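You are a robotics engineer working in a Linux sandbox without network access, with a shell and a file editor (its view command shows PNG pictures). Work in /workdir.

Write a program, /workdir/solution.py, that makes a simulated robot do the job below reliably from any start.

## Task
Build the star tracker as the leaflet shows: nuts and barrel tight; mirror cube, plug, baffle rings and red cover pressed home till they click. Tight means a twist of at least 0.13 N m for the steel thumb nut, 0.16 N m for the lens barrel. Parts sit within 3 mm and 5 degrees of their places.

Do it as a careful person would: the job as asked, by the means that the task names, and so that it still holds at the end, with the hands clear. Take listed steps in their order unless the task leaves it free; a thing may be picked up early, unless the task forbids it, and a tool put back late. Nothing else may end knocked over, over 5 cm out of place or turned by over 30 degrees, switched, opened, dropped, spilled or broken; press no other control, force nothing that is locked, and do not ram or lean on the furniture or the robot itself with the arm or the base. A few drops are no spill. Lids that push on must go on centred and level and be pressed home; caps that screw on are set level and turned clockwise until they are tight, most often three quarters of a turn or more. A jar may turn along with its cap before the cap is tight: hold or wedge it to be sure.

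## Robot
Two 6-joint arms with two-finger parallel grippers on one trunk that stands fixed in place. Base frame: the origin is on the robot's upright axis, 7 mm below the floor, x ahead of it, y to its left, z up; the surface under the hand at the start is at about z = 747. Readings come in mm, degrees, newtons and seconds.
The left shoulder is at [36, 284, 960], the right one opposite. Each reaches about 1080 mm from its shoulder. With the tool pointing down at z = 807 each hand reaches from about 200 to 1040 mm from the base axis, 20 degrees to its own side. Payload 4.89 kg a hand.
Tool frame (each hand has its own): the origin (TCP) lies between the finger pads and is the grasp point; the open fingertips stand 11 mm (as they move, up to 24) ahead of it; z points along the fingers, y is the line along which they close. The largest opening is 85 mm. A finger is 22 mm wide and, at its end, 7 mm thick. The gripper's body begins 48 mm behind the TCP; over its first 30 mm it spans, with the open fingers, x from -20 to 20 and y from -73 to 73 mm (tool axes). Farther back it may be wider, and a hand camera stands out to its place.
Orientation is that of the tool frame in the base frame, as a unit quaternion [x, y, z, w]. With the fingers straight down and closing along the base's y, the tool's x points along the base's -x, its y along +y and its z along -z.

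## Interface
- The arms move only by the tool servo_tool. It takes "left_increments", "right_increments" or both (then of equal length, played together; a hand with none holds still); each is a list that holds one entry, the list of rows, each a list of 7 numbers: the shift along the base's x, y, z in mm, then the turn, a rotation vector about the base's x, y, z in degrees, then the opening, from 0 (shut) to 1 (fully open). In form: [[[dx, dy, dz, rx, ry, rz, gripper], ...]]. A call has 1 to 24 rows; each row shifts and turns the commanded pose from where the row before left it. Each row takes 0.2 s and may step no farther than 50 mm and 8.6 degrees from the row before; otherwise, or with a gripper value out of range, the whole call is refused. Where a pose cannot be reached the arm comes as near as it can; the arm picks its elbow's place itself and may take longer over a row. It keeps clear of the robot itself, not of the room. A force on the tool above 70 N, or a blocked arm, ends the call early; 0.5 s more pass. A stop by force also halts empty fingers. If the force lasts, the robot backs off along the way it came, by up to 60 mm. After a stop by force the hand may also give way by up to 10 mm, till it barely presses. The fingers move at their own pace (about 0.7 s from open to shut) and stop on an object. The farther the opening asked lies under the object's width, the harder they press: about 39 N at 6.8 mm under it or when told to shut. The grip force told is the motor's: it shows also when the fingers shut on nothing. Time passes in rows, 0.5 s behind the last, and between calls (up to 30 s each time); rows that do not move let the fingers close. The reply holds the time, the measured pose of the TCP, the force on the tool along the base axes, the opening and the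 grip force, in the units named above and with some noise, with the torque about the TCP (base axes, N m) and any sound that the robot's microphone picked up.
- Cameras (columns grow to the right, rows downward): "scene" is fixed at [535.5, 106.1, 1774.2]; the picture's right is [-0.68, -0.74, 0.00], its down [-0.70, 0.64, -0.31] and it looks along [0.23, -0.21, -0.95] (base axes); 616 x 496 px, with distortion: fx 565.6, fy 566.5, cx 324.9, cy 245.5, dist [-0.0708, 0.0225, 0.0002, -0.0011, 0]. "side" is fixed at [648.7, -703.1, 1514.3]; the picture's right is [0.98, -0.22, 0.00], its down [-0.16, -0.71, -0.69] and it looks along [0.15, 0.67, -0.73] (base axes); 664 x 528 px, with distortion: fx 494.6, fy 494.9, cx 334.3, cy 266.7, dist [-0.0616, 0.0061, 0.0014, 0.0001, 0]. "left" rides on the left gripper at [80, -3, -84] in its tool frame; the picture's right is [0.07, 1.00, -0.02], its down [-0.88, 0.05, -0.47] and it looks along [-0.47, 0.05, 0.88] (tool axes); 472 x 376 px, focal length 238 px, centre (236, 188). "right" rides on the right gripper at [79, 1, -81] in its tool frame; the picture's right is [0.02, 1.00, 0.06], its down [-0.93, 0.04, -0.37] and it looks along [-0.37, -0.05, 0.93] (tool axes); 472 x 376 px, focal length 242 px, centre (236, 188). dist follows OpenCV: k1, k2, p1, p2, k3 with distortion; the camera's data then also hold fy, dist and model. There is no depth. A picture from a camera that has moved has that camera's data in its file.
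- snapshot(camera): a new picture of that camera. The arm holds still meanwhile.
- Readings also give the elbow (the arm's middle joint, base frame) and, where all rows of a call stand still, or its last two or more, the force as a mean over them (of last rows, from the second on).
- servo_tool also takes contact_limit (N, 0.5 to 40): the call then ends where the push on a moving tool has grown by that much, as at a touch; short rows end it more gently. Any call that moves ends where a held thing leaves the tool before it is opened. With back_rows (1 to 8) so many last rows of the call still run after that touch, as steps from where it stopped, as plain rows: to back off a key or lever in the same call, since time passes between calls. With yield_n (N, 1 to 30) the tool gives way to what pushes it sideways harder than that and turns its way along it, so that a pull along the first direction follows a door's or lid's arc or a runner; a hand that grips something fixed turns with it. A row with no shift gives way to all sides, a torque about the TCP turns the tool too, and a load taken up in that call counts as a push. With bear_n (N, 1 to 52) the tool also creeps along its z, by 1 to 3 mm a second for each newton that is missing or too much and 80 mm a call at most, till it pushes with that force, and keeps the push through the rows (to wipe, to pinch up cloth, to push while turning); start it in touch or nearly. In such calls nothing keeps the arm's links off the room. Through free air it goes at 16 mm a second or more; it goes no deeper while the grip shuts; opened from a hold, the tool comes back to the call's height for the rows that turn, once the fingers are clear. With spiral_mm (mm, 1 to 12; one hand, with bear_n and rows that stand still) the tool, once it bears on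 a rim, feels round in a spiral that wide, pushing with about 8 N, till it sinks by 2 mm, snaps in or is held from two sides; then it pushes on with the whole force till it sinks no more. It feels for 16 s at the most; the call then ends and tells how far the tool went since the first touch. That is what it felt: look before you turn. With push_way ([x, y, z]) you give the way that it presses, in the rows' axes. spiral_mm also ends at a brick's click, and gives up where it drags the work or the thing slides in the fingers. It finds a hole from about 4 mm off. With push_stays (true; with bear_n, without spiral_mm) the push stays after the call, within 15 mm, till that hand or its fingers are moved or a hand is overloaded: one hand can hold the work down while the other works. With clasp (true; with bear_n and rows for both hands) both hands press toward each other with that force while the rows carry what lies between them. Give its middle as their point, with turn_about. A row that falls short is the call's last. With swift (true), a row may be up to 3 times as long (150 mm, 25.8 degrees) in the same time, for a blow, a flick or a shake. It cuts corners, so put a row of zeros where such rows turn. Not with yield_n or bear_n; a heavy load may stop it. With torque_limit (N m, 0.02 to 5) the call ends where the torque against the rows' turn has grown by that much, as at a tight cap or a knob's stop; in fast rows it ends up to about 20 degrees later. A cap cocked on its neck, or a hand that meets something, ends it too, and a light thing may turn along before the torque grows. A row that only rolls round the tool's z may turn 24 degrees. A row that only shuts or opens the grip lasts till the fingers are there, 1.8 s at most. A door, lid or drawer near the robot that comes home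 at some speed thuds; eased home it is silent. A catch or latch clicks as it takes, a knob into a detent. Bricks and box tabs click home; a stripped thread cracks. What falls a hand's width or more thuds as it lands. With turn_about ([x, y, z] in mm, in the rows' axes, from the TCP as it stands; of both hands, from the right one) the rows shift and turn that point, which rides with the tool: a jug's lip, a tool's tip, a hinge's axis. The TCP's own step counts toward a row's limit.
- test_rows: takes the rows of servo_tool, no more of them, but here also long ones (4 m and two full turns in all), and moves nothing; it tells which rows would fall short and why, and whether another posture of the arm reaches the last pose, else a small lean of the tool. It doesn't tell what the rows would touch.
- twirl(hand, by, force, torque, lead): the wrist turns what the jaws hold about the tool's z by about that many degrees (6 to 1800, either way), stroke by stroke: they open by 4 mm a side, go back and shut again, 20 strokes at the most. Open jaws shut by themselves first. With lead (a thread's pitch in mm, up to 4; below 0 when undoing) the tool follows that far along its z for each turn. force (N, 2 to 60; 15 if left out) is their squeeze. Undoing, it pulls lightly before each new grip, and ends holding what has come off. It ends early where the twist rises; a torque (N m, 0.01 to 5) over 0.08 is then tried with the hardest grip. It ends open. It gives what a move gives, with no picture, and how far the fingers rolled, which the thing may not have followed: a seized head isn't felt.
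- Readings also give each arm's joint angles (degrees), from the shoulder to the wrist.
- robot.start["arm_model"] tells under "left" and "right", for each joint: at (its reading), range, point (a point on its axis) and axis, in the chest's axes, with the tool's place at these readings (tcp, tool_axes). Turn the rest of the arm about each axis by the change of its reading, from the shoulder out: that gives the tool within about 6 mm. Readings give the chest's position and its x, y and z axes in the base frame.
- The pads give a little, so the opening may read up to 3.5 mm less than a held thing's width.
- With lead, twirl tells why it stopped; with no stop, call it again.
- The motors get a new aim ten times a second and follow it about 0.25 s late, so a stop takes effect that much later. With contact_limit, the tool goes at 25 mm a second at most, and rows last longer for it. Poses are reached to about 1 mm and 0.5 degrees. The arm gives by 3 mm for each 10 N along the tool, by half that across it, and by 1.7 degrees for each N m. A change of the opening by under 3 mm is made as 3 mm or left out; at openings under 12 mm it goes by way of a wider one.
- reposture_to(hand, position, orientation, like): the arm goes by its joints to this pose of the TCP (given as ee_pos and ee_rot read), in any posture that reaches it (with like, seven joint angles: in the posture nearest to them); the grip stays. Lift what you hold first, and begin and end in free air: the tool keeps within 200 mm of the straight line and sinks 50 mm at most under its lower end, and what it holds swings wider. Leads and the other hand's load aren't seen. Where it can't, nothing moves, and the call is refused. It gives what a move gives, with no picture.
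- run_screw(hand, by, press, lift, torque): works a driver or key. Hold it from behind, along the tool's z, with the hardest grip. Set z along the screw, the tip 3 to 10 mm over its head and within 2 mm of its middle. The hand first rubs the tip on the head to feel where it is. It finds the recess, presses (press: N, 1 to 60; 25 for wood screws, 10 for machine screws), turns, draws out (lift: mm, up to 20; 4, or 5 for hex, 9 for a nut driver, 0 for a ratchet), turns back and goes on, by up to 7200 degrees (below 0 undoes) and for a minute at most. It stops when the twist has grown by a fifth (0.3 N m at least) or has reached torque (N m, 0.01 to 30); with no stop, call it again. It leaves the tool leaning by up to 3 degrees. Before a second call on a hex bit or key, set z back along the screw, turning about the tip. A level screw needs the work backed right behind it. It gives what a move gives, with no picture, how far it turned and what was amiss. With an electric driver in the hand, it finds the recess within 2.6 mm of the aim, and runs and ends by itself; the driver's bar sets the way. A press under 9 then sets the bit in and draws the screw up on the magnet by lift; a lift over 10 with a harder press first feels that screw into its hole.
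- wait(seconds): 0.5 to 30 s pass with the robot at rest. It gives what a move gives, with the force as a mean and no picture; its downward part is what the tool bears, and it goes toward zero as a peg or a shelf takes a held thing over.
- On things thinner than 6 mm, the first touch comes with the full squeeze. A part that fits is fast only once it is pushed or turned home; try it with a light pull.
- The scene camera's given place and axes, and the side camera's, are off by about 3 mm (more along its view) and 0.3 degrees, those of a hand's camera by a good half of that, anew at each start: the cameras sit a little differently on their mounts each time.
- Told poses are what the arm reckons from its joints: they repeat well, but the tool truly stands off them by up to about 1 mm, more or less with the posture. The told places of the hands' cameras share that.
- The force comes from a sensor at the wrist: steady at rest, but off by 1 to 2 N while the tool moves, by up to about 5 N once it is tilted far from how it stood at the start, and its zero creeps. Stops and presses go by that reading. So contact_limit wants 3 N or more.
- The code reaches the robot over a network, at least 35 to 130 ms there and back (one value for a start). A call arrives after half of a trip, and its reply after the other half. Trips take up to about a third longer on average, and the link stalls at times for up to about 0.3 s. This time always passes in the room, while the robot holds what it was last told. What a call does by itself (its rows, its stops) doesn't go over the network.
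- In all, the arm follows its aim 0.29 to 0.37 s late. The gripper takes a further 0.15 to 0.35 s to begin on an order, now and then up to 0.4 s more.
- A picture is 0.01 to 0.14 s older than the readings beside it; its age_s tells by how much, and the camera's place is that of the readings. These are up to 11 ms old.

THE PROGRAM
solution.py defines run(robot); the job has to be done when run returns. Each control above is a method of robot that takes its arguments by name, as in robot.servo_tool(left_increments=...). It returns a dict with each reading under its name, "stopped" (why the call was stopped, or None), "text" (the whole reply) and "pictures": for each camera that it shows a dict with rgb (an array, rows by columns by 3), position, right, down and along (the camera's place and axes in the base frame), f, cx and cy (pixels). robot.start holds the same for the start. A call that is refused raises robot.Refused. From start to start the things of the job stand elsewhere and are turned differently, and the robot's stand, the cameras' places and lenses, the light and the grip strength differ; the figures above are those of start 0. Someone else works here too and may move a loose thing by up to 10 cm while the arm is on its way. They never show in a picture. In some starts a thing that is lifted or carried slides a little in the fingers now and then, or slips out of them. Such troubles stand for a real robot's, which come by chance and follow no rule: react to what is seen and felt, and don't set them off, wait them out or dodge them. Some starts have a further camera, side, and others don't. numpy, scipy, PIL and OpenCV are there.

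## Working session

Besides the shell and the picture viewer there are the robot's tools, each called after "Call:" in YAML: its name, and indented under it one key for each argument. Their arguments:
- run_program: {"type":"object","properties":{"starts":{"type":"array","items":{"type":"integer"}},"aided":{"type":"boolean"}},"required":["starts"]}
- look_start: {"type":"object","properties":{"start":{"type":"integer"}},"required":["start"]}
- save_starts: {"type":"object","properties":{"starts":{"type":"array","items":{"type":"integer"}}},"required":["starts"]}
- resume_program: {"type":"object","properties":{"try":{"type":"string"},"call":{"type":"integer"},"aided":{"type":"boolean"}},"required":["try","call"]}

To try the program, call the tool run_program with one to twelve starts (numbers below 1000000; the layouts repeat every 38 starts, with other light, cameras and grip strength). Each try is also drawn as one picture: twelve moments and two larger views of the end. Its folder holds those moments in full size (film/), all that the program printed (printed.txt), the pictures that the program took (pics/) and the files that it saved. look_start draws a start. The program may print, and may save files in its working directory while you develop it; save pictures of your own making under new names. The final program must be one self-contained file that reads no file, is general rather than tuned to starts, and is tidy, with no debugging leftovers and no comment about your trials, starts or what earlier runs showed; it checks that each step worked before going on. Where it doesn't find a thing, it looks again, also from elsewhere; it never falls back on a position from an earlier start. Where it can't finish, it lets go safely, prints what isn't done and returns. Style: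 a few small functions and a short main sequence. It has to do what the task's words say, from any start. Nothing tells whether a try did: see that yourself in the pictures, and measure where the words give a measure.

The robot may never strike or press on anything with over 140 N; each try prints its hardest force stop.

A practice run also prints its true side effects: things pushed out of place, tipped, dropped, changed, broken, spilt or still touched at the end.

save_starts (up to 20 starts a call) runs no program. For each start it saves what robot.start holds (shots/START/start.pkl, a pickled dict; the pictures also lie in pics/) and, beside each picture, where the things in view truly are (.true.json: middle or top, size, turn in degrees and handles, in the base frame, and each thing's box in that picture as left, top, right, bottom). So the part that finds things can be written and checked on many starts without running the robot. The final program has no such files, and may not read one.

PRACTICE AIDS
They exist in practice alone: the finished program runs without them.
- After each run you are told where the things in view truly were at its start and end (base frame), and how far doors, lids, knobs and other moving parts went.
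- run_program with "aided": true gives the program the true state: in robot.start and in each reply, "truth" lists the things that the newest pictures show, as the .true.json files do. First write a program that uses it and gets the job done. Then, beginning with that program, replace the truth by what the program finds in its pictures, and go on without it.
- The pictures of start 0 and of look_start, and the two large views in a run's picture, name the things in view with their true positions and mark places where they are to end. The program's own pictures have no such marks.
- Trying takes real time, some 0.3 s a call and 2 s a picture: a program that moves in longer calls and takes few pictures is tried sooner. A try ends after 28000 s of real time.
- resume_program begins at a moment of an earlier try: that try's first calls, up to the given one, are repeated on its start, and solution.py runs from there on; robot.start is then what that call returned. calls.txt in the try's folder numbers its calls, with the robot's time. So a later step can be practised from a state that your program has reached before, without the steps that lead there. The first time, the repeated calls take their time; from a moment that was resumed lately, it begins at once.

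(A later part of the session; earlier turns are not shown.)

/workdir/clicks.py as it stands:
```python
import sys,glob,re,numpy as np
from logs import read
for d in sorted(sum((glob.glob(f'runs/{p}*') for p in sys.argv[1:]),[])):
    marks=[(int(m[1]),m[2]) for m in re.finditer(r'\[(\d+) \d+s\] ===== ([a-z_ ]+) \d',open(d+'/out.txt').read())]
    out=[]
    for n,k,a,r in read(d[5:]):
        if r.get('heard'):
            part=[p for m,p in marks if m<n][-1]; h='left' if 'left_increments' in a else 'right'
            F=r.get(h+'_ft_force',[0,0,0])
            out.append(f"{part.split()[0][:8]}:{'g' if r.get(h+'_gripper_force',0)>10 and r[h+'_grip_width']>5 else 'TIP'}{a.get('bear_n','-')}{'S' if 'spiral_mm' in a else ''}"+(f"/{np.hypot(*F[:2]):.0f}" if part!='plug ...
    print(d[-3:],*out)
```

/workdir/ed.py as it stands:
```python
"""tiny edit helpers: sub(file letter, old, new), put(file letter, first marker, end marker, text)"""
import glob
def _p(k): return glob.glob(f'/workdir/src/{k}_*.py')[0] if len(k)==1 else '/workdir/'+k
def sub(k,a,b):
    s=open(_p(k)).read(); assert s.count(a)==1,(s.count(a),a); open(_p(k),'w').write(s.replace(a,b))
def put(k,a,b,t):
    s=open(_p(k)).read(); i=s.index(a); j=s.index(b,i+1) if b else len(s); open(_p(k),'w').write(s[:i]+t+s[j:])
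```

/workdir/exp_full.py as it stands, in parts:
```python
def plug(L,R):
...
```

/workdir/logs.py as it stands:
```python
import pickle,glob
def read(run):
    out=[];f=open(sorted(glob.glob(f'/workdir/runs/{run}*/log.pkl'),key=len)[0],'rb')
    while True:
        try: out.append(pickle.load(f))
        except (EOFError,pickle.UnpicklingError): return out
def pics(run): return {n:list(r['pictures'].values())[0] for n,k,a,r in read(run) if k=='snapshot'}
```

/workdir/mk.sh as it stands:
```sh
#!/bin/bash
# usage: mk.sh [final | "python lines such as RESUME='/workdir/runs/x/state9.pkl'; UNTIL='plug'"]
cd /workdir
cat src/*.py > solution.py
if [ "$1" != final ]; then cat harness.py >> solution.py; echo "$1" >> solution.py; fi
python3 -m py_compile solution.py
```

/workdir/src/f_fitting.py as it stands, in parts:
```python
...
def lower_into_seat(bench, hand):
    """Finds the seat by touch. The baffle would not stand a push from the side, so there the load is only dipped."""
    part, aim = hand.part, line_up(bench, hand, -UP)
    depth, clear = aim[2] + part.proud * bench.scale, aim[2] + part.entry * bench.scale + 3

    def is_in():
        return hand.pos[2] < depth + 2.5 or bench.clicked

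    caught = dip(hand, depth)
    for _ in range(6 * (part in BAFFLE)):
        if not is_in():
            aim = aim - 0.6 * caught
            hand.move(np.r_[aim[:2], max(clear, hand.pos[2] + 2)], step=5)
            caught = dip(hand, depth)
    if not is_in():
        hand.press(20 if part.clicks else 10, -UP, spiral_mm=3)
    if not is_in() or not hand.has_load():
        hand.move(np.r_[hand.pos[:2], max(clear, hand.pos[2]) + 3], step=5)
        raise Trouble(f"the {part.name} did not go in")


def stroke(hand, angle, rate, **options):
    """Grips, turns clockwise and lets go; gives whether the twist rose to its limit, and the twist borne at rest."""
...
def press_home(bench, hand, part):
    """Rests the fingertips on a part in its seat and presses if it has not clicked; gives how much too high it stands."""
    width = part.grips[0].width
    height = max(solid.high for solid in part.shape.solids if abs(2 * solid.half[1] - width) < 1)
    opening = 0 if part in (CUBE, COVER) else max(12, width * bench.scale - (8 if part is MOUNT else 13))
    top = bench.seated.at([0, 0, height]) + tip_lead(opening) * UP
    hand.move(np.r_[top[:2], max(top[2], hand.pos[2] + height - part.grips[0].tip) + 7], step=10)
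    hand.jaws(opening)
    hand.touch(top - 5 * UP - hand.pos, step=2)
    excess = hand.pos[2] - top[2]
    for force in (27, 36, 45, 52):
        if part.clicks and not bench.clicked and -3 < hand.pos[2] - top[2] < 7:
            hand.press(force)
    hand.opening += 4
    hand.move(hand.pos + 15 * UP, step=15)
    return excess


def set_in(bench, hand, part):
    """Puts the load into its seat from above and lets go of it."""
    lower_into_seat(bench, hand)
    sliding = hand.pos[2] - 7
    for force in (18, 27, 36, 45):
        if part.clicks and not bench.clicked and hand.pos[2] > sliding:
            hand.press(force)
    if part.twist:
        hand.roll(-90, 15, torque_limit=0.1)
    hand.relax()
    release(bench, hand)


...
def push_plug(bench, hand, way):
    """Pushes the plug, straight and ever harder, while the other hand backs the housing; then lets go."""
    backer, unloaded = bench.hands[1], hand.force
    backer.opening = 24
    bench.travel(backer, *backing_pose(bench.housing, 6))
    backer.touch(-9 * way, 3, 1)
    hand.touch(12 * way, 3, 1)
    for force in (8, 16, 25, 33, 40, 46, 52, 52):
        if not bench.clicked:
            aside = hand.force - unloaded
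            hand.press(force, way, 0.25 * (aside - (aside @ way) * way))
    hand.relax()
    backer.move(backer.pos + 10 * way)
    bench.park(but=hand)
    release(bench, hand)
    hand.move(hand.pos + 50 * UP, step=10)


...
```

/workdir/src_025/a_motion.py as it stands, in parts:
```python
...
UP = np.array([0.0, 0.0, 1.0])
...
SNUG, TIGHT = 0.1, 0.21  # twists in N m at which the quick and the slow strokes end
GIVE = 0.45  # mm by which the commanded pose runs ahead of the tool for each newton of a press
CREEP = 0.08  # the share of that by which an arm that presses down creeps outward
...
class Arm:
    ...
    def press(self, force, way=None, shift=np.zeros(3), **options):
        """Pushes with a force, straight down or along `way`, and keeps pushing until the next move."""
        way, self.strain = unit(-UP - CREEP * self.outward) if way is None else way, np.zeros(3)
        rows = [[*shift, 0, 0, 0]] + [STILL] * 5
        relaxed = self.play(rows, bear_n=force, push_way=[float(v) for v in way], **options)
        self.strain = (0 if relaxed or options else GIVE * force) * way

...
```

```bash
cd /workdir && cat > e1.py <<'EOF'
from ed import *
sub('f','''-UP, spiral_mm=3)
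''','''-UP, spiral_mm=3)
        hand.press(8)
''')
sub('f','for force in (18, 27, 36, 45):','for force in GRIP_PRESSES:')
sub('f','for force in (27, 36, 45, 52):','for force in TIP_PRESSES:')
sub('f','for force in (8, 16, 25, 33, 40, 46, 52, 52):','for force in PLUG_PRESSES:')
sub('a','''GIVE = 0.45''','''# Forces that are tried in turn until a part clicks: while gripping it, with the fingertips on it, and for the plug.
GRIP_PRESSES, TIP_PRESSES, PLUG_PRESSES = (18, 27, 36, 45), (27, 36, 45, 52), (8, 16, 25, 33, 40, 46, 52, 52)
GIVE = 0.45''')
EOF
PYTHONPATH=. python3 e1.py; ./mk.sh "GRIP_PRESSES=()"; rm -r src_025; cp -r src src_029
```

```text
(no output)
```

Call:
run_program:
  starts: [126,137,150,151,152,153,154,155]

```text
start 126: the program ran to its end; ended at 1039 s after 513 calls; force stops 0; side effects: none; picture: runs/029_start126/film.png
truly, at the start (base frame, mm): tracker housing middle [730.0, 106.0, 771.0], turned -153.0 degrees; detector board middle [907.0, 252.0, 750.0], turned 147.0 degrees; lens mount middle [877.0, 412.0, 753.0], turned 82.0 degrees; purple lens cell middle [815.0, 261.0, 751.0], turned 106.0 degrees; green lens cell middle [811.0, 472.0, 751.0], turned -35.0 degrees; blue lens cell middle [792.0, 375.0, 751.0], turned 129.0 degrees; red lens cell middle [790.0, 307.0, 751.0], turned 125.0 degrees; steel thumb nut middle [737.0, 273.0, 752.0], turned 148.0 degrees; steel thumb nut middle [710.0, 294.0, 752.0], turned -175.0 degrees; lens barrel middle [812.0, -73.0, 773.0], turned 36.0 degrees; smallest baffle ring middle [817.0, -150.0, 754.0], turned 33.0 degrees; small baffle ring middle [924.0, -176.0, 754.0], turned -101.0 degrees; large baffle ring middle [838.0, -262.0, 754.0], turned 124.0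 degrees; largest baffle ring middle [943.0, -265.0, 754.0], turned 11.0 degrees; baffle cover middle [950.0, -65.0, 751.0], turned -26.0 degrees; mirror cube middle [736.0, 400.0, 752.0], turned -80.0 degrees
truly, at the end (base frame, mm): tracker housing middle [725.0, 42.0, 771.0], turned 177.0 degrees; detector board middle [725.0, 42.0, 780.0], turned 177.0 degrees; lens mount middle [724.0, 41.0, 788.0], turned -3.0 degrees; purple lens cell middle [724.0, 41.0, 800.0], turned 118.0 degrees; green lens cell middle [725.0, 41.0, 811.0], turned -127.0 degrees; blue lens cell middle [725.0, 41.0, 821.0], turned 126.0 degrees; red lens cell middle [725.0, 41.0, 832.0], turned 122.0 degrees; steel thumb nut middle [762.0, 40.0, 799.0], turned 163.0 degrees; steel thumb nut middle [688.0, 44.0, 799.0], turned -159.0 degrees; lens barrel middle [724.0, 41.0, 820.0], turned -115.0 degrees; smallest baffle ring middle [724.0, 41.0, 855.0], turned 30.0 degrees; small baffle ring middle [724.0, 41.0, 871.0], turned -104.0 degrees; large baffle ring middle [724.0, 41.0, 886.0], turned 122.0 degrees; largest baffle ring middle [724.0, 41.0, 902.0], turned 67.0 degrees; baffle cover middle [724.0, 41.0, 914.0], turned -44.0 degrees; mirror cube middle [791.0, 38.0, 777.0], turned -93.0 degrees
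The star tracker is built. |

start 137: the program ran to its end; ended at 1065 s after 522 calls; force stops 0; side effects: none; picture: runs/029_start137/film.png
truly, at the start (base frame, mm): tracker housing middle [704.0, -127.0, 768.0], turned -14.0 degrees; detector board middle [872.0, 32.0, 747.0], turned 68.0 degrees; lens mount middle [965.0, 113.0, 750.0], turned -129.0 degrees; purple lens cell middle [889.0, 135.0, 748.0], turned 140.0 degrees; green lens cell middle [906.0, 200.0, 748.0], turned -4.0 degrees; blue lens cell middle [791.0, 47.0, 748.0], turned -134.0 degrees; red lens cell middle [823.0, 92.0, 748.0], turned -31.0 degrees; steel thumb nut middle [724.0, 130.0, 749.0], turned -126.0 degrees; steel thumb nut middle [754.0, 138.0, 749.0], turned -59.0 degrees; lens barrel middle [734.0, -325.0, 770.0], turned 13.0 degrees; smallest baffle ring middle [808.0, -539.0, 751.0], turned -79.0 degrees; small baffle ring middle [701.0, -413.0, 751.0], turned -55.0 degrees; large baffle ring middle [852.0, -349.0, 751.0], turned -152.0 degrees; largest baffle ring middle [687.0, -522.0, 751.0], turned -172.0 degrees; baffle cover middle [864.0, -435.0, 748.0], turned -31.0 degrees; mirror cube middle [826.0, 228.0, 749.0], turned 175.0 degrees
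truly, at the end (base frame, mm): tracker housing middle [709.0, -95.0, 768.0], turned -178.0 degrees; detector board middle [709.0, -95.0, 777.0], turned 2.0 degrees; lens mount middle [709.0, -95.0, 785.0], turned -178.0 degrees; purple lens cell middle [709.0, -95.0, 798.0], turned 143.0 degrees; green lens cell middle [709.0, -95.0, 809.0], turned -4.0 degrees; blue lens cell middle [710.0, -95.0, 820.0], turned -163.0 degrees; red lens cell middle [709.0, -95.0, 831.0], turned -30.0 degrees; steel thumb nut middle [671.0, -96.0, 797.0], turned 3.0 degrees; steel thumb nut middle [747.0, -94.0, 797.0], turned 71.0 degrees; lens barrel middle [709.0, -95.0, 818.0], turned 162.0 degrees; smallest baffle ring middle [709.0, -95.0, 854.0], turned -63.0 degrees; small baffle ring middle [709.0, -95.0, 870.0], turned -52.0 degrees; large baffle ring middle [709.0, -95.0, 886.0], turned 149.0 degrees; largest baffle ring middle [709.0, -95.0, 902.0], turned -94.0 degrees; baffle cover middle [709.0, -95.0, 915.0], turned -30.0 degrees; mirror cube middle [776.0, -93.0, 774.0], turned -178.0 degrees
lens barrel is not where it seemed to be | The star tracker is built. |

start 150: the program ran to its end; ended at 991 s after 505 calls; force stops 0; side effects: none; picture: runs/029_start150/film.png
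truly, at the start (base frame, mm): tracker housing middle [889.0, -28.0, 767.0], turned -99.0 degrees; detector board middle [916.0, 202.0, 747.0], turned -162.0 degrees; lens mount middle [882.0, 317.0, 749.0], turned -74.0 degrees; purple lens cell middle [798.0, 241.0, 748.0], turned -154.0 degrees; green lens cell middle [857.0, 155.0, 748.0], turned 38.0 degrees; blue lens cell middle [775.0, 307.0, 748.0], turned -70.0 degrees; red lens cell middle [823.0, 196.0, 748.0], turned -144.0 degrees; steel thumb nut middle [788.0, 83.0, 749.0], turned -165.0 degrees; steel thumb nut middle [750.0, 155.0, 749.0], turned 111.0 degrees; lens barrel middle [800.0, -194.0, 769.0], turned 152.0 degrees; smallest baffle ring middle [878.0, -398.0, 750.0], turned 9.0 degrees; small baffle ring middle [800.0, -255.0, 750.0], turned 127.0 degrees; large baffle ring middle [952.0, -232.0, 750.0], turned -149.0 degrees; largest baffle ring middle [743.0, -323.0, 750.0], turned -35.0 degrees; baffle cover middle [926.0, -298.0, 748.0], turned 72.0 degrees; mirror cube middle [735.0, 204.0, 749.0], turned -33.0 degrees
truly, at the end (base frame, mm): tracker housing middle [762.0, -23.0, 767.0], turned 180.0 degrees; detector board middle [762.0, -23.0, 776.0], turned 180.0 degrees; lens mount middle [762.0, -24.0, 783.0], turned 0.0 degrees; purple lens cell middle [763.0, -24.0, 795.0], turned -141.0 degrees; green lens cell middle [763.0, -24.0, 805.0], turned 37.0 degrees; blue lens cell middle [763.0, -24.0, 816.0], turned -40.0 degrees; red lens cell middle [763.0, -24.0, 826.0], turned -144.0 degrees; steel thumb nut middle [727.0, -23.0, 794.0], turned -172.0 degrees; steel thumb nut middle [798.0, -24.0, 794.0], turned 92.0 degrees; lens barrel middle [762.0, -24.0, 814.0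], turned -50.0 degrees; smallest baffle ring middle [762.0, -24.0, 848.0], turned 8.0 degrees; small baffle ring middle [762.0, -24.0, 863.0], turned 126.0 degrees; large baffle ring middle [762.0, -24.0, 878.0], turned 165.0 degrees; largest baffle ring middle [762.0, -24.0, 893.0], turned -36.0 degrees; baffle cover middle [762.0, -24.0, 905.0], turned 72.0 degrees; mirror cube middle [826.0, -24.0, 773.0], turned 0.0 degrees
lens barrel is not where it seemed to be | The star tracker is built. |

start 151: the program ran to its end; ended at 1015 s after 519 calls; force stops 0; side effects: none; picture: runs/029_start151/film.png
truly, at the start (base frame, mm): tracker housing middle [766.0, -7.0, 766.0], turned -110.0 degrees; detector board middle [888.0, 183.0, 746.0], turned -64.0 degrees; lens mount middle [902.0, 315.0, 749.0], turned -109.0 degrees; purple lens cell middle [816.0, 256.0, 747.0], turned 72.0 degrees; green lens cell middle [823.0, 384.0, 747.0], turned 59.0 degrees; blue lens cell middle [805.0, 190.0, 747.0], turned 56.0 degrees; red lens cell middle [817.0, 305.0, 747.0], turned -82.0 degrees; steel thumb nut middle [720.0, 215.0, 748.0], turned -35.0 degrees; steel thumb nut middle [734.0, 252.0, 748.0], turned 141.0 degrees; lens barrel middle [757.0, -196.0, 769.0], turned -28.0 degrees; smallest baffle ring middle [782.0, -278.0, 750.0], turned 73.0 degrees; small baffle ring middle [900.0, -367.0, 750.0], turned -79.0 degrees; large baffle ring middle [784.0, -377.0, 750.0], turned 144.0 degrees; largest baffle ring middle [872.0, -216.0, 750.0], turned -153.0 degrees; baffle cover middle [901.0, -304.0, 747.0], turned -68.0 degrees; mirror cube middle [752.0, 348.0, 748.0], turned -86.0 degrees
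truly, at the end (base frame, mm): tracker housing middle [758.0, -33.0, 766.0], turned 161.0 degrees; detector board middle [758.0, -33.0, 775.0], turned -19.0 degrees; lens mount middle [757.0, -33.0, 782.0], turned 161.0 degrees; purple lens cell middle [757.0, -33.0, 795.0], turned 97.0 degrees; green lens cell middle [757.0, -33.0, 805.0], turned 39.0 degrees; blue lens cell middle [757.0, -33.0, 816.0], turned -38.0 degrees; red lens cell middle [757.0, -33.0, 826.0], turned -101.0 degrees; steel thumb nut middle [792.0, -45.0, 793.0], turned 1.0 degrees; steel thumb nut middle [723.0, -21.0, 793.0], turned 166.0 degrees; lens barrel middle [757.0, -33.0, 814.0], turned -74.0 degrees; smallest baffle ring middle [757.0, -33.0, 849.0], turned 56.0 degrees; small baffle ring middle [757.0, -33.0, 864.0], turned -54.0 degrees; large baffle ring middle [757.0, -33.0, 880.0], turned 140.0 degrees; largest baffle ring middle [757.0, -33.0, 895.0], turned -127.0 degrees; baffle cover middle [757.0, -33.0, 907.0], turned -73.0 degrees; mirror cube middle [819.0, -54.0, 772.0], turned -109.0 degrees
right  row 11 (right hand): the held thing left the tool | The star tracker is built. |

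start 152: the program ran to its end; ended at 989 s after 501 calls; force stops 0; side effects: none; picture: runs/029_start152/film.png
truly, at the start (base frame, mm): tracker housing middle [873.0, -48.0, 778.0], turned 2.0 degrees; detector board middle [875.0, 157.0, 758.0], turned -159.0 degrees; lens mount middle [881.0, 260.0, 761.0], turned -109.0 degrees; purple lens cell middle [796.0, 279.0, 759.0], turned 7.0 degrees; green lens cell middle [820.0, 186.0, 759.0], turned -91.0 degrees; blue lens cell middle [790.0, 110.0, 759.0], turned -172.0 degrees; red lens cell middle [837.0, 322.0, 759.0], turned -151.0 degrees; steel thumb nut middle [743.0, 111.0, 760.0], turned -76.0 degrees; steel thumb nut middle [735.0, 177.0, 760.0], turned 23.0 degrees; lens barrel middle [770.0, -237.0, 780.0], turned -139.0 degrees; smallest baffle ring middle [901.0, -386.0, 762.0], turned 124.0 degrees; small baffle ring middle [773.0, -338.0, 762.0], turned 128.0 degrees; large baffle ring middle [806.0, -403.0, 762.0], turned -160.0 degrees; largest baffle ring middle [890.0, -322.0, 762.0], turned -169.0 degrees; baffle cover middle [880.0, -233.0, 759.0], turned -96.0 degrees; mirror cube middle [746.0, 246.0, 760.0], turned 170.0 degrees
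truly, at the end (base frame, mm): tracker housing middle [745.0, -28.0, 778.0], turned 175.0 degrees; detector board middle [746.0, -28.0, 787.0], turned 175.0 degrees; lens mount middle [745.0, -28.0, 794.0], turned -6.0 degrees; purple lens cell middle [745.0, -28.0, 806.0], turned 2.0 degrees; green lens cell middle [746.0, -28.0, 817.0], turned -97.0 degrees; blue lens cell middle [746.0, -28.0, 827.0], turned -87.0 degrees; red lens cell middle [746.0, -29.0, 837.0], turned -158.0 degrees; steel thumb nut middle [710.0, -25.0, 805.0], turned -160.0 degrees; steel thumb nut middle [781.0, -32.0, 805.0], turned -75.0 degrees; lens barrel middle [745.0, -28.0, 825.0], turned 172.0 degrees; smallest baffle ring middle [745.0, -28.0, 859.0], turned -32.0 degrees; small baffle ring middle [745.0, -28.0, 874.0], turned -57.0 degrees; large baffle ring middle [745.0, -28.0, 889.0], turned 30.0 degrees; largest baffle ring middle [745.0, -28.0, 904.0], turned 5.0 degrees; baffle cover middle [745.0, -28.0, 917.0], turned 69.0 degrees; mirror cube middle [809.0, -34.0, 784.0], turned 175.0 degrees
The star tracker is built. |

start 153: the program ran to its end; ended at 1057 s after 525 calls; force stops 0; side effects: none; picture: runs/029_start153/film.png
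truly, at the start (base frame, mm): tracker housing middle [711.0, 7.0, 780.0], turned -58.0 degrees; detector board middle [879.0, 141.0, 760.0], turned 67.0 degrees; lens mount middle [922.0, 232.0, 763.0], turned -132.0 degrees; purple lens cell middle [835.0, 267.0, 761.0], turned -152.0 degrees; green lens cell middle [885.0, 291.0, 761.0], turned 102.0 degrees; blue lens cell middle [823.0, 221.0, 761.0], turned -93.0 degrees; red lens cell middle [792.0, 163.0, 761.0], turned 136.0 degrees; steel thumb nut middle [741.0, 181.0, 762.0], turned -172.0 degrees; steel thumb nut middle [741.0, 218.0, 762.0], turned 130.0 degrees; lens barrel middle [701.0, -219.0, 783.0], turned 23.0 degrees; smallest baffle ring middle [655.0, -263.0, 764.0], turned 2.0 degrees; small baffle ring middle [752.0, -402.0, 764.0], turned -124.0 degrees; large baffle ring middle [747.0, -320.0, 764.0], turned -156.0 degrees; largest baffle ring middle [776.0, -240.0, 764.0], turned -131.0 degrees; baffle cover middle [599.0, -358.0, 761.0], turned 3.0 degrees; mirror cube middle [764.0, 280.0, 762.0], turned -176.0 degrees
truly, at the end (base frame, mm): tracker housing middle [766.0, -17.0, 780.0], turned 174.0 degrees; detector board middle [767.0, -17.0, 789.0], turned -6.0 degrees; lens mount middle [767.0, -17.0, 797.0], turned -6.0 degrees; purple lens cell middle [767.0, -17.0, 809.0], turned 171.0 degrees; green lens cell middle [767.0, -17.0, 819.0], turned 96.0 degrees; blue lens cell middle [767.0, -17.0, 830.0], turned -100.0 degrees; red lens cell middle [767.0, -17.0, 840.0], turned 131.0 degrees; steel thumb nut middle [730.0, -13.0, 808.0], turned 50.0 degrees; steel thumb nut middle [803.0, -20.0, 808.0], turned 37.0 degrees; lens barrel middle [767.0, -17.0, 829.0],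 turned -102.0 degrees; smallest baffle ring middle [767.0, -17.0, 863.0], turned 26.0 degrees; small baffle ring middle [767.0, -17.0, 878.0], turned -130.0 degrees; large baffle ring middle [767.0, -17.0, 894.0], turned -162.0 degrees; largest baffle ring middle [767.0, -17.0, 909.0], turned -167.0 degrees; baffle cover middle [767.0, -17.0, 922.0], turned -4.0 degrees; mirror cube middle [831.0, -23.0, 786.0], turned 175.0 degrees
The star tracker is built. |

start 154: the program ran to its end; ended at 1012 s after 523 calls; force stops 0; side effects: none; picture: runs/029_start154/film.png
truly, at the start (base frame, mm): tracker housing middle [772.0, -188.0, 768.0], turned -94.0 degrees; detector board middle [830.0, 13.0, 746.0], turned -153.0 degrees; lens mount middle [860.0, 132.0, 749.0], turned -105.0 degrees; purple lens cell middle [788.0, 189.0, 747.0], turned 107.0 degrees; green lens cell middle [766.0, 136.0, 747.0], turned -102.0 degrees; blue lens cell middle [762.0, 82.0, 747.0], turned -86.0 degrees; red lens cell middle [734.0, -6.0, 747.0], turned 109.0 degrees; steel thumb nut middle [678.0, -19.0, 749.0], turned -55.0 degrees; steel thumb nut middle [655.0, 77.0, 749.0], turned -135.0 degrees; lens barrel middle [723.0, -353.0, 770.0], turned 97.0 degrees; smallest baffle ring middle [700.0, -433.0, 750.0], turned 153.0 degrees; small baffle ring middle [777.0, -570.0, 750.0], turned -171.0 degrees; large baffle ring middle [815.0, -396.0, 750.0], turned 37.0 degrees; largest baffle ring middle [808.0, -463.0, 750.0], turned -71.0 degrees; baffle cover middle [666.0, -552.0, 747.0], turned 57.0 degrees; mirror cube middle [659.0, 131.0, 748.0], turned -106.0 degrees
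truly, at the end (base frame, mm): tracker housing middle [695.0, -114.0, 768.0], turned 175.0 degrees; detector board middle [695.0, -114.0, 777.0], turned 175.0 degrees; lens mount middle [695.0, -114.0, 785.0], turned 175.0 degrees; purple lens cell middle [696.0, -114.0, 798.0], turned 58.0 degrees; green lens cell middle [696.0, -114.0, 809.0], turned -62.0 degrees; blue lens cell middle [696.0, -114.0, 819.0], turned -76.0 degrees; red lens cell middle [696.0, -114.0, 830.0], turned -180.0 degrees; steel thumb nut middle [658.0, -111.0, 796.0], turned -25.0 degrees; steel thumb nut middle [733.0, -117.0, 796.0], turned -108.0 degrees; lens barrel middle [695.0, -114.0, 818.0], turned -156.0 degrees; smallest baffle ring middle [695.0, -114.0, 854.0], turned 148.0 degrees; small baffle ring middle [695.0, -114.0, 869.0], turned -161.0 degrees; large baffle ring middle [695.0, -114.0, 885.0], turned -13.0 degrees; largest baffle ring middle [695.0, -114.0, 901.0], turned -60.0 degrees; baffle cover middle [695.0, -114.0, 914.0], turned 126.0 degrees; mirror cube middle [762.0, -119.0, 774.0], turned -95.0 degrees
plug is not where it seemed to be | The star tracker is built. |

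start 155: the program ran to its end; ended at 1107 s after 543 calls; force stops 0; side effects: none; picture: runs/029_start155/film.png
truly, at the start (base frame, mm): tracker housing middle [654.0, -80.0, 765.0], turned -112.0 degrees; detector board middle [925.0, 93.0, 745.0], turned -139.0 degrees; lens mount middle [948.0, 200.0, 748.0], turned 90.0 degrees; purple lens cell middle [864.0, 224.0, 746.0], turned -123.0 degrees; green lens cell middle [852.0, 158.0, 746.0], turned -79.0 degrees; blue lens cell middle [828.0, 102.0, 746.0], turned -176.0 degrees; red lens cell middle [868.0, 277.0, 746.0], turned 130.0 degrees; steel thumb nut middle [798.0, 205.0, 748.0], turned -75.0 degrees; steel thumb nut middle [764.0, 168.0, 748.0], turned -20.0 degrees; lens barrel middle [655.0, -233.0, 767.0], turned -54.0 degrees; smallest baffle ring middle [797.0, -423.0, 749.0], turned -93.0 degrees; small baffle ring middle [753.0, -236.0, 749.0], turned -172.0 degrees; large baffle ring middle [777.0, -348.0, 749.0], turned 63.0 degrees; largest baffle ring middle [633.0, -338.0, 749.0], turned -23.0 degrees; baffle cover middle [684.0, -426.0, 746.0], turned 25.0 degrees; mirror cube middle [782.0, 78.0, 747.0], turned 76.0 degrees
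truly, at the end (base frame, mm): tracker housing middle [749.0, -36.0, 765.0], turned -179.0 degrees; detector board middle [750.0, -36.0, 773.0], turned -179.0 degrees; lens mount middle [750.0, -36.0, 781.0], turned -180.0 degrees; purple lens cell middle [750.0, -36.0, 793.0], turned -153.0 degrees; green lens cell middle [750.0, -36.0, 803.0], turned -79.0 degrees; blue lens cell middle [750.0, -36.0, 813.0], turned -159.0 degrees; red lens cell middle [749.0, -36.0, 823.0], turned 86.0 degrees; steel thumb nut middle [714.0, -37.0, 791.0], turned -106.0 degrees; steel thumb nut middle [784.0, -36.0, 791.0], turned -51.0 degrees; lens barrel middle [750.0, -36.0, 812.0], turned 145.0 degrees; smallest baffle ring middle [750.0, -36.0, 845.0], turned -93.0 degrees; small baffle ring middle [750.0, -36.0, 860.0], turned 129.0 degrees; large baffle ring middle [750.0, -36.0, 875.0], turned 63.0 degrees; largest baffle ring middle [750.0, -36.0, 890.0], turned -22.0 degrees; baffle cover middle [750.0, -36.0, 902.0], turned 25.0 degrees; mirror cube middle [812.0, -36.0, 771.0], turned -178.0 degrees
left  row 11 (left hand): the held thing left the tool | left  row 3 (left hand): the held thing left the tool | The star tracker is built. |
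```

```bash
cd /workdir && python3 clicks.py 029; cat > tq.py <<'EOF'
import sys,glob,numpy as np
from logs import read
R={'nut':[],'barrel':[]}
for d in sorted(sum((glob.glob(f'runs/{p}*') for p in sys.argv[1:]),[])):
  L=read(d[5:]); cur=None
  for i,(n,k,a,r) in enumerate(L):
    if k!='servo_tool': continue
    h='left' if 'left_increments' in a else 'right'; rows=np.array(a[h+'_increments'][0]); t=a.get('torque_limit',0)
    plain=abs(rows[:,5].sum()+5)<1e-6 and not rows[:,:5].any()
    if t>0.11 or plain:
        T=lambda j:L[j][3][h+'_ft_torque'][2]; J=lambda j:L[j][3][h+'_joint angles'][-1]
        if len(rows)==17: cur=[d[-3:],r[h+'_gripper_force'],[],[]]; R['nut' if r[h+'_grip_width']<30 else 'barrel'].append(cur)
        if plain: cur[3].append(round(T(i)-T(i+1),2))
        else: cur[2].append(f"{round(abs(J(i)-J(i-1)))}{'S' if 'torque' in (r['stopped'] or '') else ''}")
for k,v in R.items():
    v.sort(key=lambda c:max(c[3])); print(k,len(v),[max(c[3]) for c in v])
    for c in v[:4]: print(*c)
EOF
python3 tq.py 029; grep -B8 "barrel is not where" runs/029_start1{37,50}/out.txt | cut -c20-170;  grep -A2 "is not where" runs/029_start1{37,50,54}/out.txt | cut -c20-170
```

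```text
126 plug:g25 mirror:TIP27/4 smallest:TIP36/5 small:TIP27/2 large:TIP27/2 largest:g27/2 red:TIP27/2
137 plug:g40 mirror:TIP27/7 smallest:TIP27/3 small:TIP36/3 large:TIP36/4 largest:g27/3 red:TIP27/2
150 plug:g25 mirror:g8/1 smallest:TIP27/2 small:TIP27/0 large:g27/3 largest:TIP27/2 red:TIP27/2
151 plug:g33 mirror:TIP27/4 smallest:TIP27/3 small:TIP27/3 large:TIP27/4 largest:TIP27/3 red:TIP27/1
152 plug:g25 mirror:TIP27/3 smallest:TIP27/2 small:TIP27/2 large:TIP27/3 largest:TIP36/5 red:TIP27/3
153 plug:g25 mirror:g20S/1 smallest:TIP27/5 small:TIP27/3 large:TIP27/3 largest:TIP36/1 red:TIP27/1
154 plug:g25 mirror:g20S/1 smallest:TIP27/3 small:g27/4 large:TIP36/2 largest:g27/3 red:TIP27/3
155 plug:g25 mirror:TIP27/2 smallest:TIP27/2 small:TIP27/0 large:g27/3 largest:g27/3 red:TIP27/2
nut 16 [0.15, 0.15, 0.15, 0.15, 0.16, 0.16, 0.16, 0.17, 0.17, 0.19, 0.2, 0.2, 0.2, 0.21, 0.22, 0.24]
150 36.0 ['19S', '12S'] [0.13, 0.15]
151 36.8 ['7S', '13S'] [0.15]
152 36.9 ['21S', '14S'] [0.15]
154 38.0 ['10S', '8S'] [0.15]
barrel 8 [0.25, 0.29, 0.29, 0.29, 0.3, 0.3, 0.31, 0.31]
154 38.1 ['6S', '1S'] [0.25]
126 43.7 ['7S', '2S'] [0.29]
151 36.3 ['4S', '1S'] [0.29]
152 36.5 ['6S', '1S'] [0.29]
ut.txt-[339 710s] best check_load [709.  -94.6 851.4]/1.6 d [-0.   0.1 -1.1] [-0.  -0.1  0. ] sup 0.68
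ut.txt-[342 714s] line_up  l[709.3 -94.5 862.6]w35.6 [-0. -0. -1.]  -> [708.5 -94.8 853.7] 
ut.txt-[344 718s] press l[709.3 -94.7 854.5]w35.6 8  ->  [-0.3 -0.8  6.3] [-0.08, -0.09, -0.01]
ut.txt-[344 718s] dip l[709.3 -94.7 854.5]w35.6 853.66  -> [ 0.7  0.7 -0. ] 
ut.txt-[350 727s] press_home  l[710.6 -94.9 877.8]w26.6 red lens cell  -> 0.40 
ut.txt-[350 727s] ===== lens barrel 17:48:18 cpu 43
ut.txt-[350 727s] plan_grasp  lens barrel  -> right c2.0 [ 732.  -320.4  803.7] [ 0.  0. -0.] o12 True 
ut.txt-[354 740s] spot  lens barrel  [ 732.  -320.4  740.5] 15  -> 0.17 [ 743.2 -338.8  740.5]/-0.0 
ut.txt:Trying again: the lens barrel is not where it seemed to be

ut.txt-[323 645s] best check_load [763.6 -22.9 848. ]/-0.3/L1 d [-0.   0.1 -0.3] [-0.1  0.9  0. ] sup 0.78
ut.txt-[326 650s] line_up  l[764.4 -22.9 858.1]w33.2 [-0. -0. -1.]  -> [764.1 -23.  849. ] 
ut.txt-[328 654s] press l[764.  -23.  849.3]w33.2 8  ->  [ 1.4 -1.3  8.4] [0.08, 0.08, 0.03]
ut.txt-[328 654s] dip l[764.  -23.  849.3]w33.2 848.96  -> [-1.   0.1  0. ] 
ut.txt-[334 662s] press_home  l[763.  -23.1 872.8]w24.4 red lens cell  -> 0.49 
ut.txt-[334 662s] ===== lens barrel 17:47:18 cpu 41
ut.txt-[334 662s] plan_grasp  lens barrel  -> right c2.0 [ 798.3 -194.4  802.4] [ 0.  0. -0.] o12 True 
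ut.txt-[338 675s] spot  lens barrel  [ 798.3 -194.4  741.1] 15  -> 0.21 [ 813.5 -190.1  741.1]/0.0 
ut.txt:Trying again: the lens barrel is not where it seemed to be
ut.txt:Trying again: the lens barrel is not where it seemed to be
ut.txt-[365 760s] examine  lens barrel [ 732.  -320.4  740.5]  -> 0.81 [ 779.7 -349.5  740.5]/-0.1 
ut.txt-[365 760s] plan_grasp  lens barrel  -> right c0.7 [ 779.7 -349.5  803.7] [  0.   0. -15.] o12 True 

ut.txt:Trying again: the lens barrel is not where it seemed to be
ut.txt-[349 696s] examine  lens barrel [ 798.3 -194.4  741.1]  -> 0.70 [ 830.7 -194.   741.1]/-0.0 
ut.txt-[349 696s] plan_grasp  lens barrel  -> right c0.7 [ 830.7 -194.   802.4] [0. 0. 0.] o12 True 

ut.txt:Trying again: the plug is not where it seemed to be
ut.txt-[235 506s] examine  plug [669.6 177.9 740.5]  -> 0.78 [734.  196.9 740.5]/-5.5 
ut.txt-[235 506s] plan_grasp  plug  -> left c0.7 [732.  197.1 767. ] [ 0.   0.  -5.5] o12 True 
```

```bash
cd /workdir && cat drops2.py drops3.py; PYTHONPATH=. python3 -c "
from ed import *
sub('f','stroke(hand, 5, 2)','stroke(hand, 4, 2)'); sub('tq.py','sum()+5','sum()+4')"; ./mk.sh "DROP_RATE=0.12" && cat drops2.py drops3.py >> solution.py; sed -n 1,3p runs/029_start126/calls.txt; grep -c snap runs/029_start126/calls.txt
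```

```text
_line_up,DROPPED=line_up,[]
def line_up(bench,hand,way):
    part=hand.part; rng=np.random.default_rng(int(bench.robot.start['left_ee_pos'][0]*100)+STEPS.index(part))
    if part.name in DROPPED or part is CUBE or rng.random()>DROP_RATE: return _line_up(bench,hand,way)
    DROPPED.append(part.name); kind=rng.random()
    ok=lambda p: hand.reaches(p+120*UP,hand.rot,40) and bench.map.read(bench.map.to_edge,p)>110
    others=[b for n,b in bench.bodies.items() if ok(b.pos) and n!='housing']
    if kind<0.15:
        pos,rot=seat_pose(bench,hand); bench.travel(hand,pos-(part.entry*bench.scale+12)*way+12*UP,rot)
    else:
        if others and kind<0.65:
            o=others[rng.integers(len(others))]; rim=o.at(o.shape.solids[0].plan.rim(4)[0]); p=rim[rng.integers(len(rim))]
            w=p-o.pos; p=p+w/np.linalg.norm(w)*rng.uniform(0.1,0.5)*part.shape.radius
        else:
            rim=np.array([p for t in bench.trays for p in t.at(t.shape.solids[0].rim(10)[0]) if ok(p)]); p=rim[rng.integers(len(rim))]+rng.normal(0,3,3)
        pos=np.r_[p[:2],hand.pos[2]]; pos[2]+=rng.uniform(10,25)-bench.headroom(pos+hand.rot.apply(hand.points()))
        bench.travel(hand,pos,hand.rot)
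    hand.jaws(hand.width+10)
    raise Trouble(f'the DROP {part.name}')

_set_down,_push_plug=set_down,push_plug
def set_down(bench,hand,spot,yaw):
    if hand.part is not HOUSING or 'housing' in DROPPED: return _set_down(bench,hand,spot,yaw)
    DROPPED.append('housing'); rng=np.random.default_rng(int(bench.robot.start['left_ee_pos'][0]*100))
    rim=np.array([p for t in bench.trays for p in t.at(t.shape.solids[0].rim(10)[0]) if hand.reaches(p+120*UP,hand.rot,40)])
    p=rim[np.argsort(level_distance(rim,(hand.pos+spot)/2))[rng.integers(12)]]
    w=(spot-p)*[1,1,0]; p=p+w/np.linalg.norm(w)*rng.uniform(5,40)
    rot=tool(hand.posture(p,DOWN)[1]+rng.uniform(-90,90))
    pos=np.r_[p[:2],hand.pos[2]]; pos[2]+=12-bench.headroom(pos+rot.apply(hand.points()))
    bench.travel(hand,pos,rot); hand.jaws(hand.width+10)
    raise Trouble('the DROP housing')
def push_plug(bench,hand,way):
    if 'weak' in DROPPED: return _push_plug(bench,hand,way)
    DROPPED.append('weak'); press=hand.press
    hand.press=lambda f,*a,**k: press(f,*a,**k) if f<20 else None
    try: _push_plug(bench,hand,way)
    finally: del hand.press
_map_parts=map_parts
def map_parts(bench,housing):
    _map_parts(bench,housing); B=bench.bodies; rng=np.random.default_rng(int(bench.robot.start['left_ee_pos'][0]*100))
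    for names in ([p.name for p in [BOARD,CUBE,NUTS[1],*CELLS]],[p.name for p in RINGS]):
        a,b,c=rng.choice(names,3,replace=False); B[a].pos,B[b].pos,B[c].pos=B[b].pos,B[c].pos,B[a].pos; say('MIXED',a,b,c)
1 3.6 s servo_tool
2 8.0 s servo_tool
3 8.1 s snapshot
44
```

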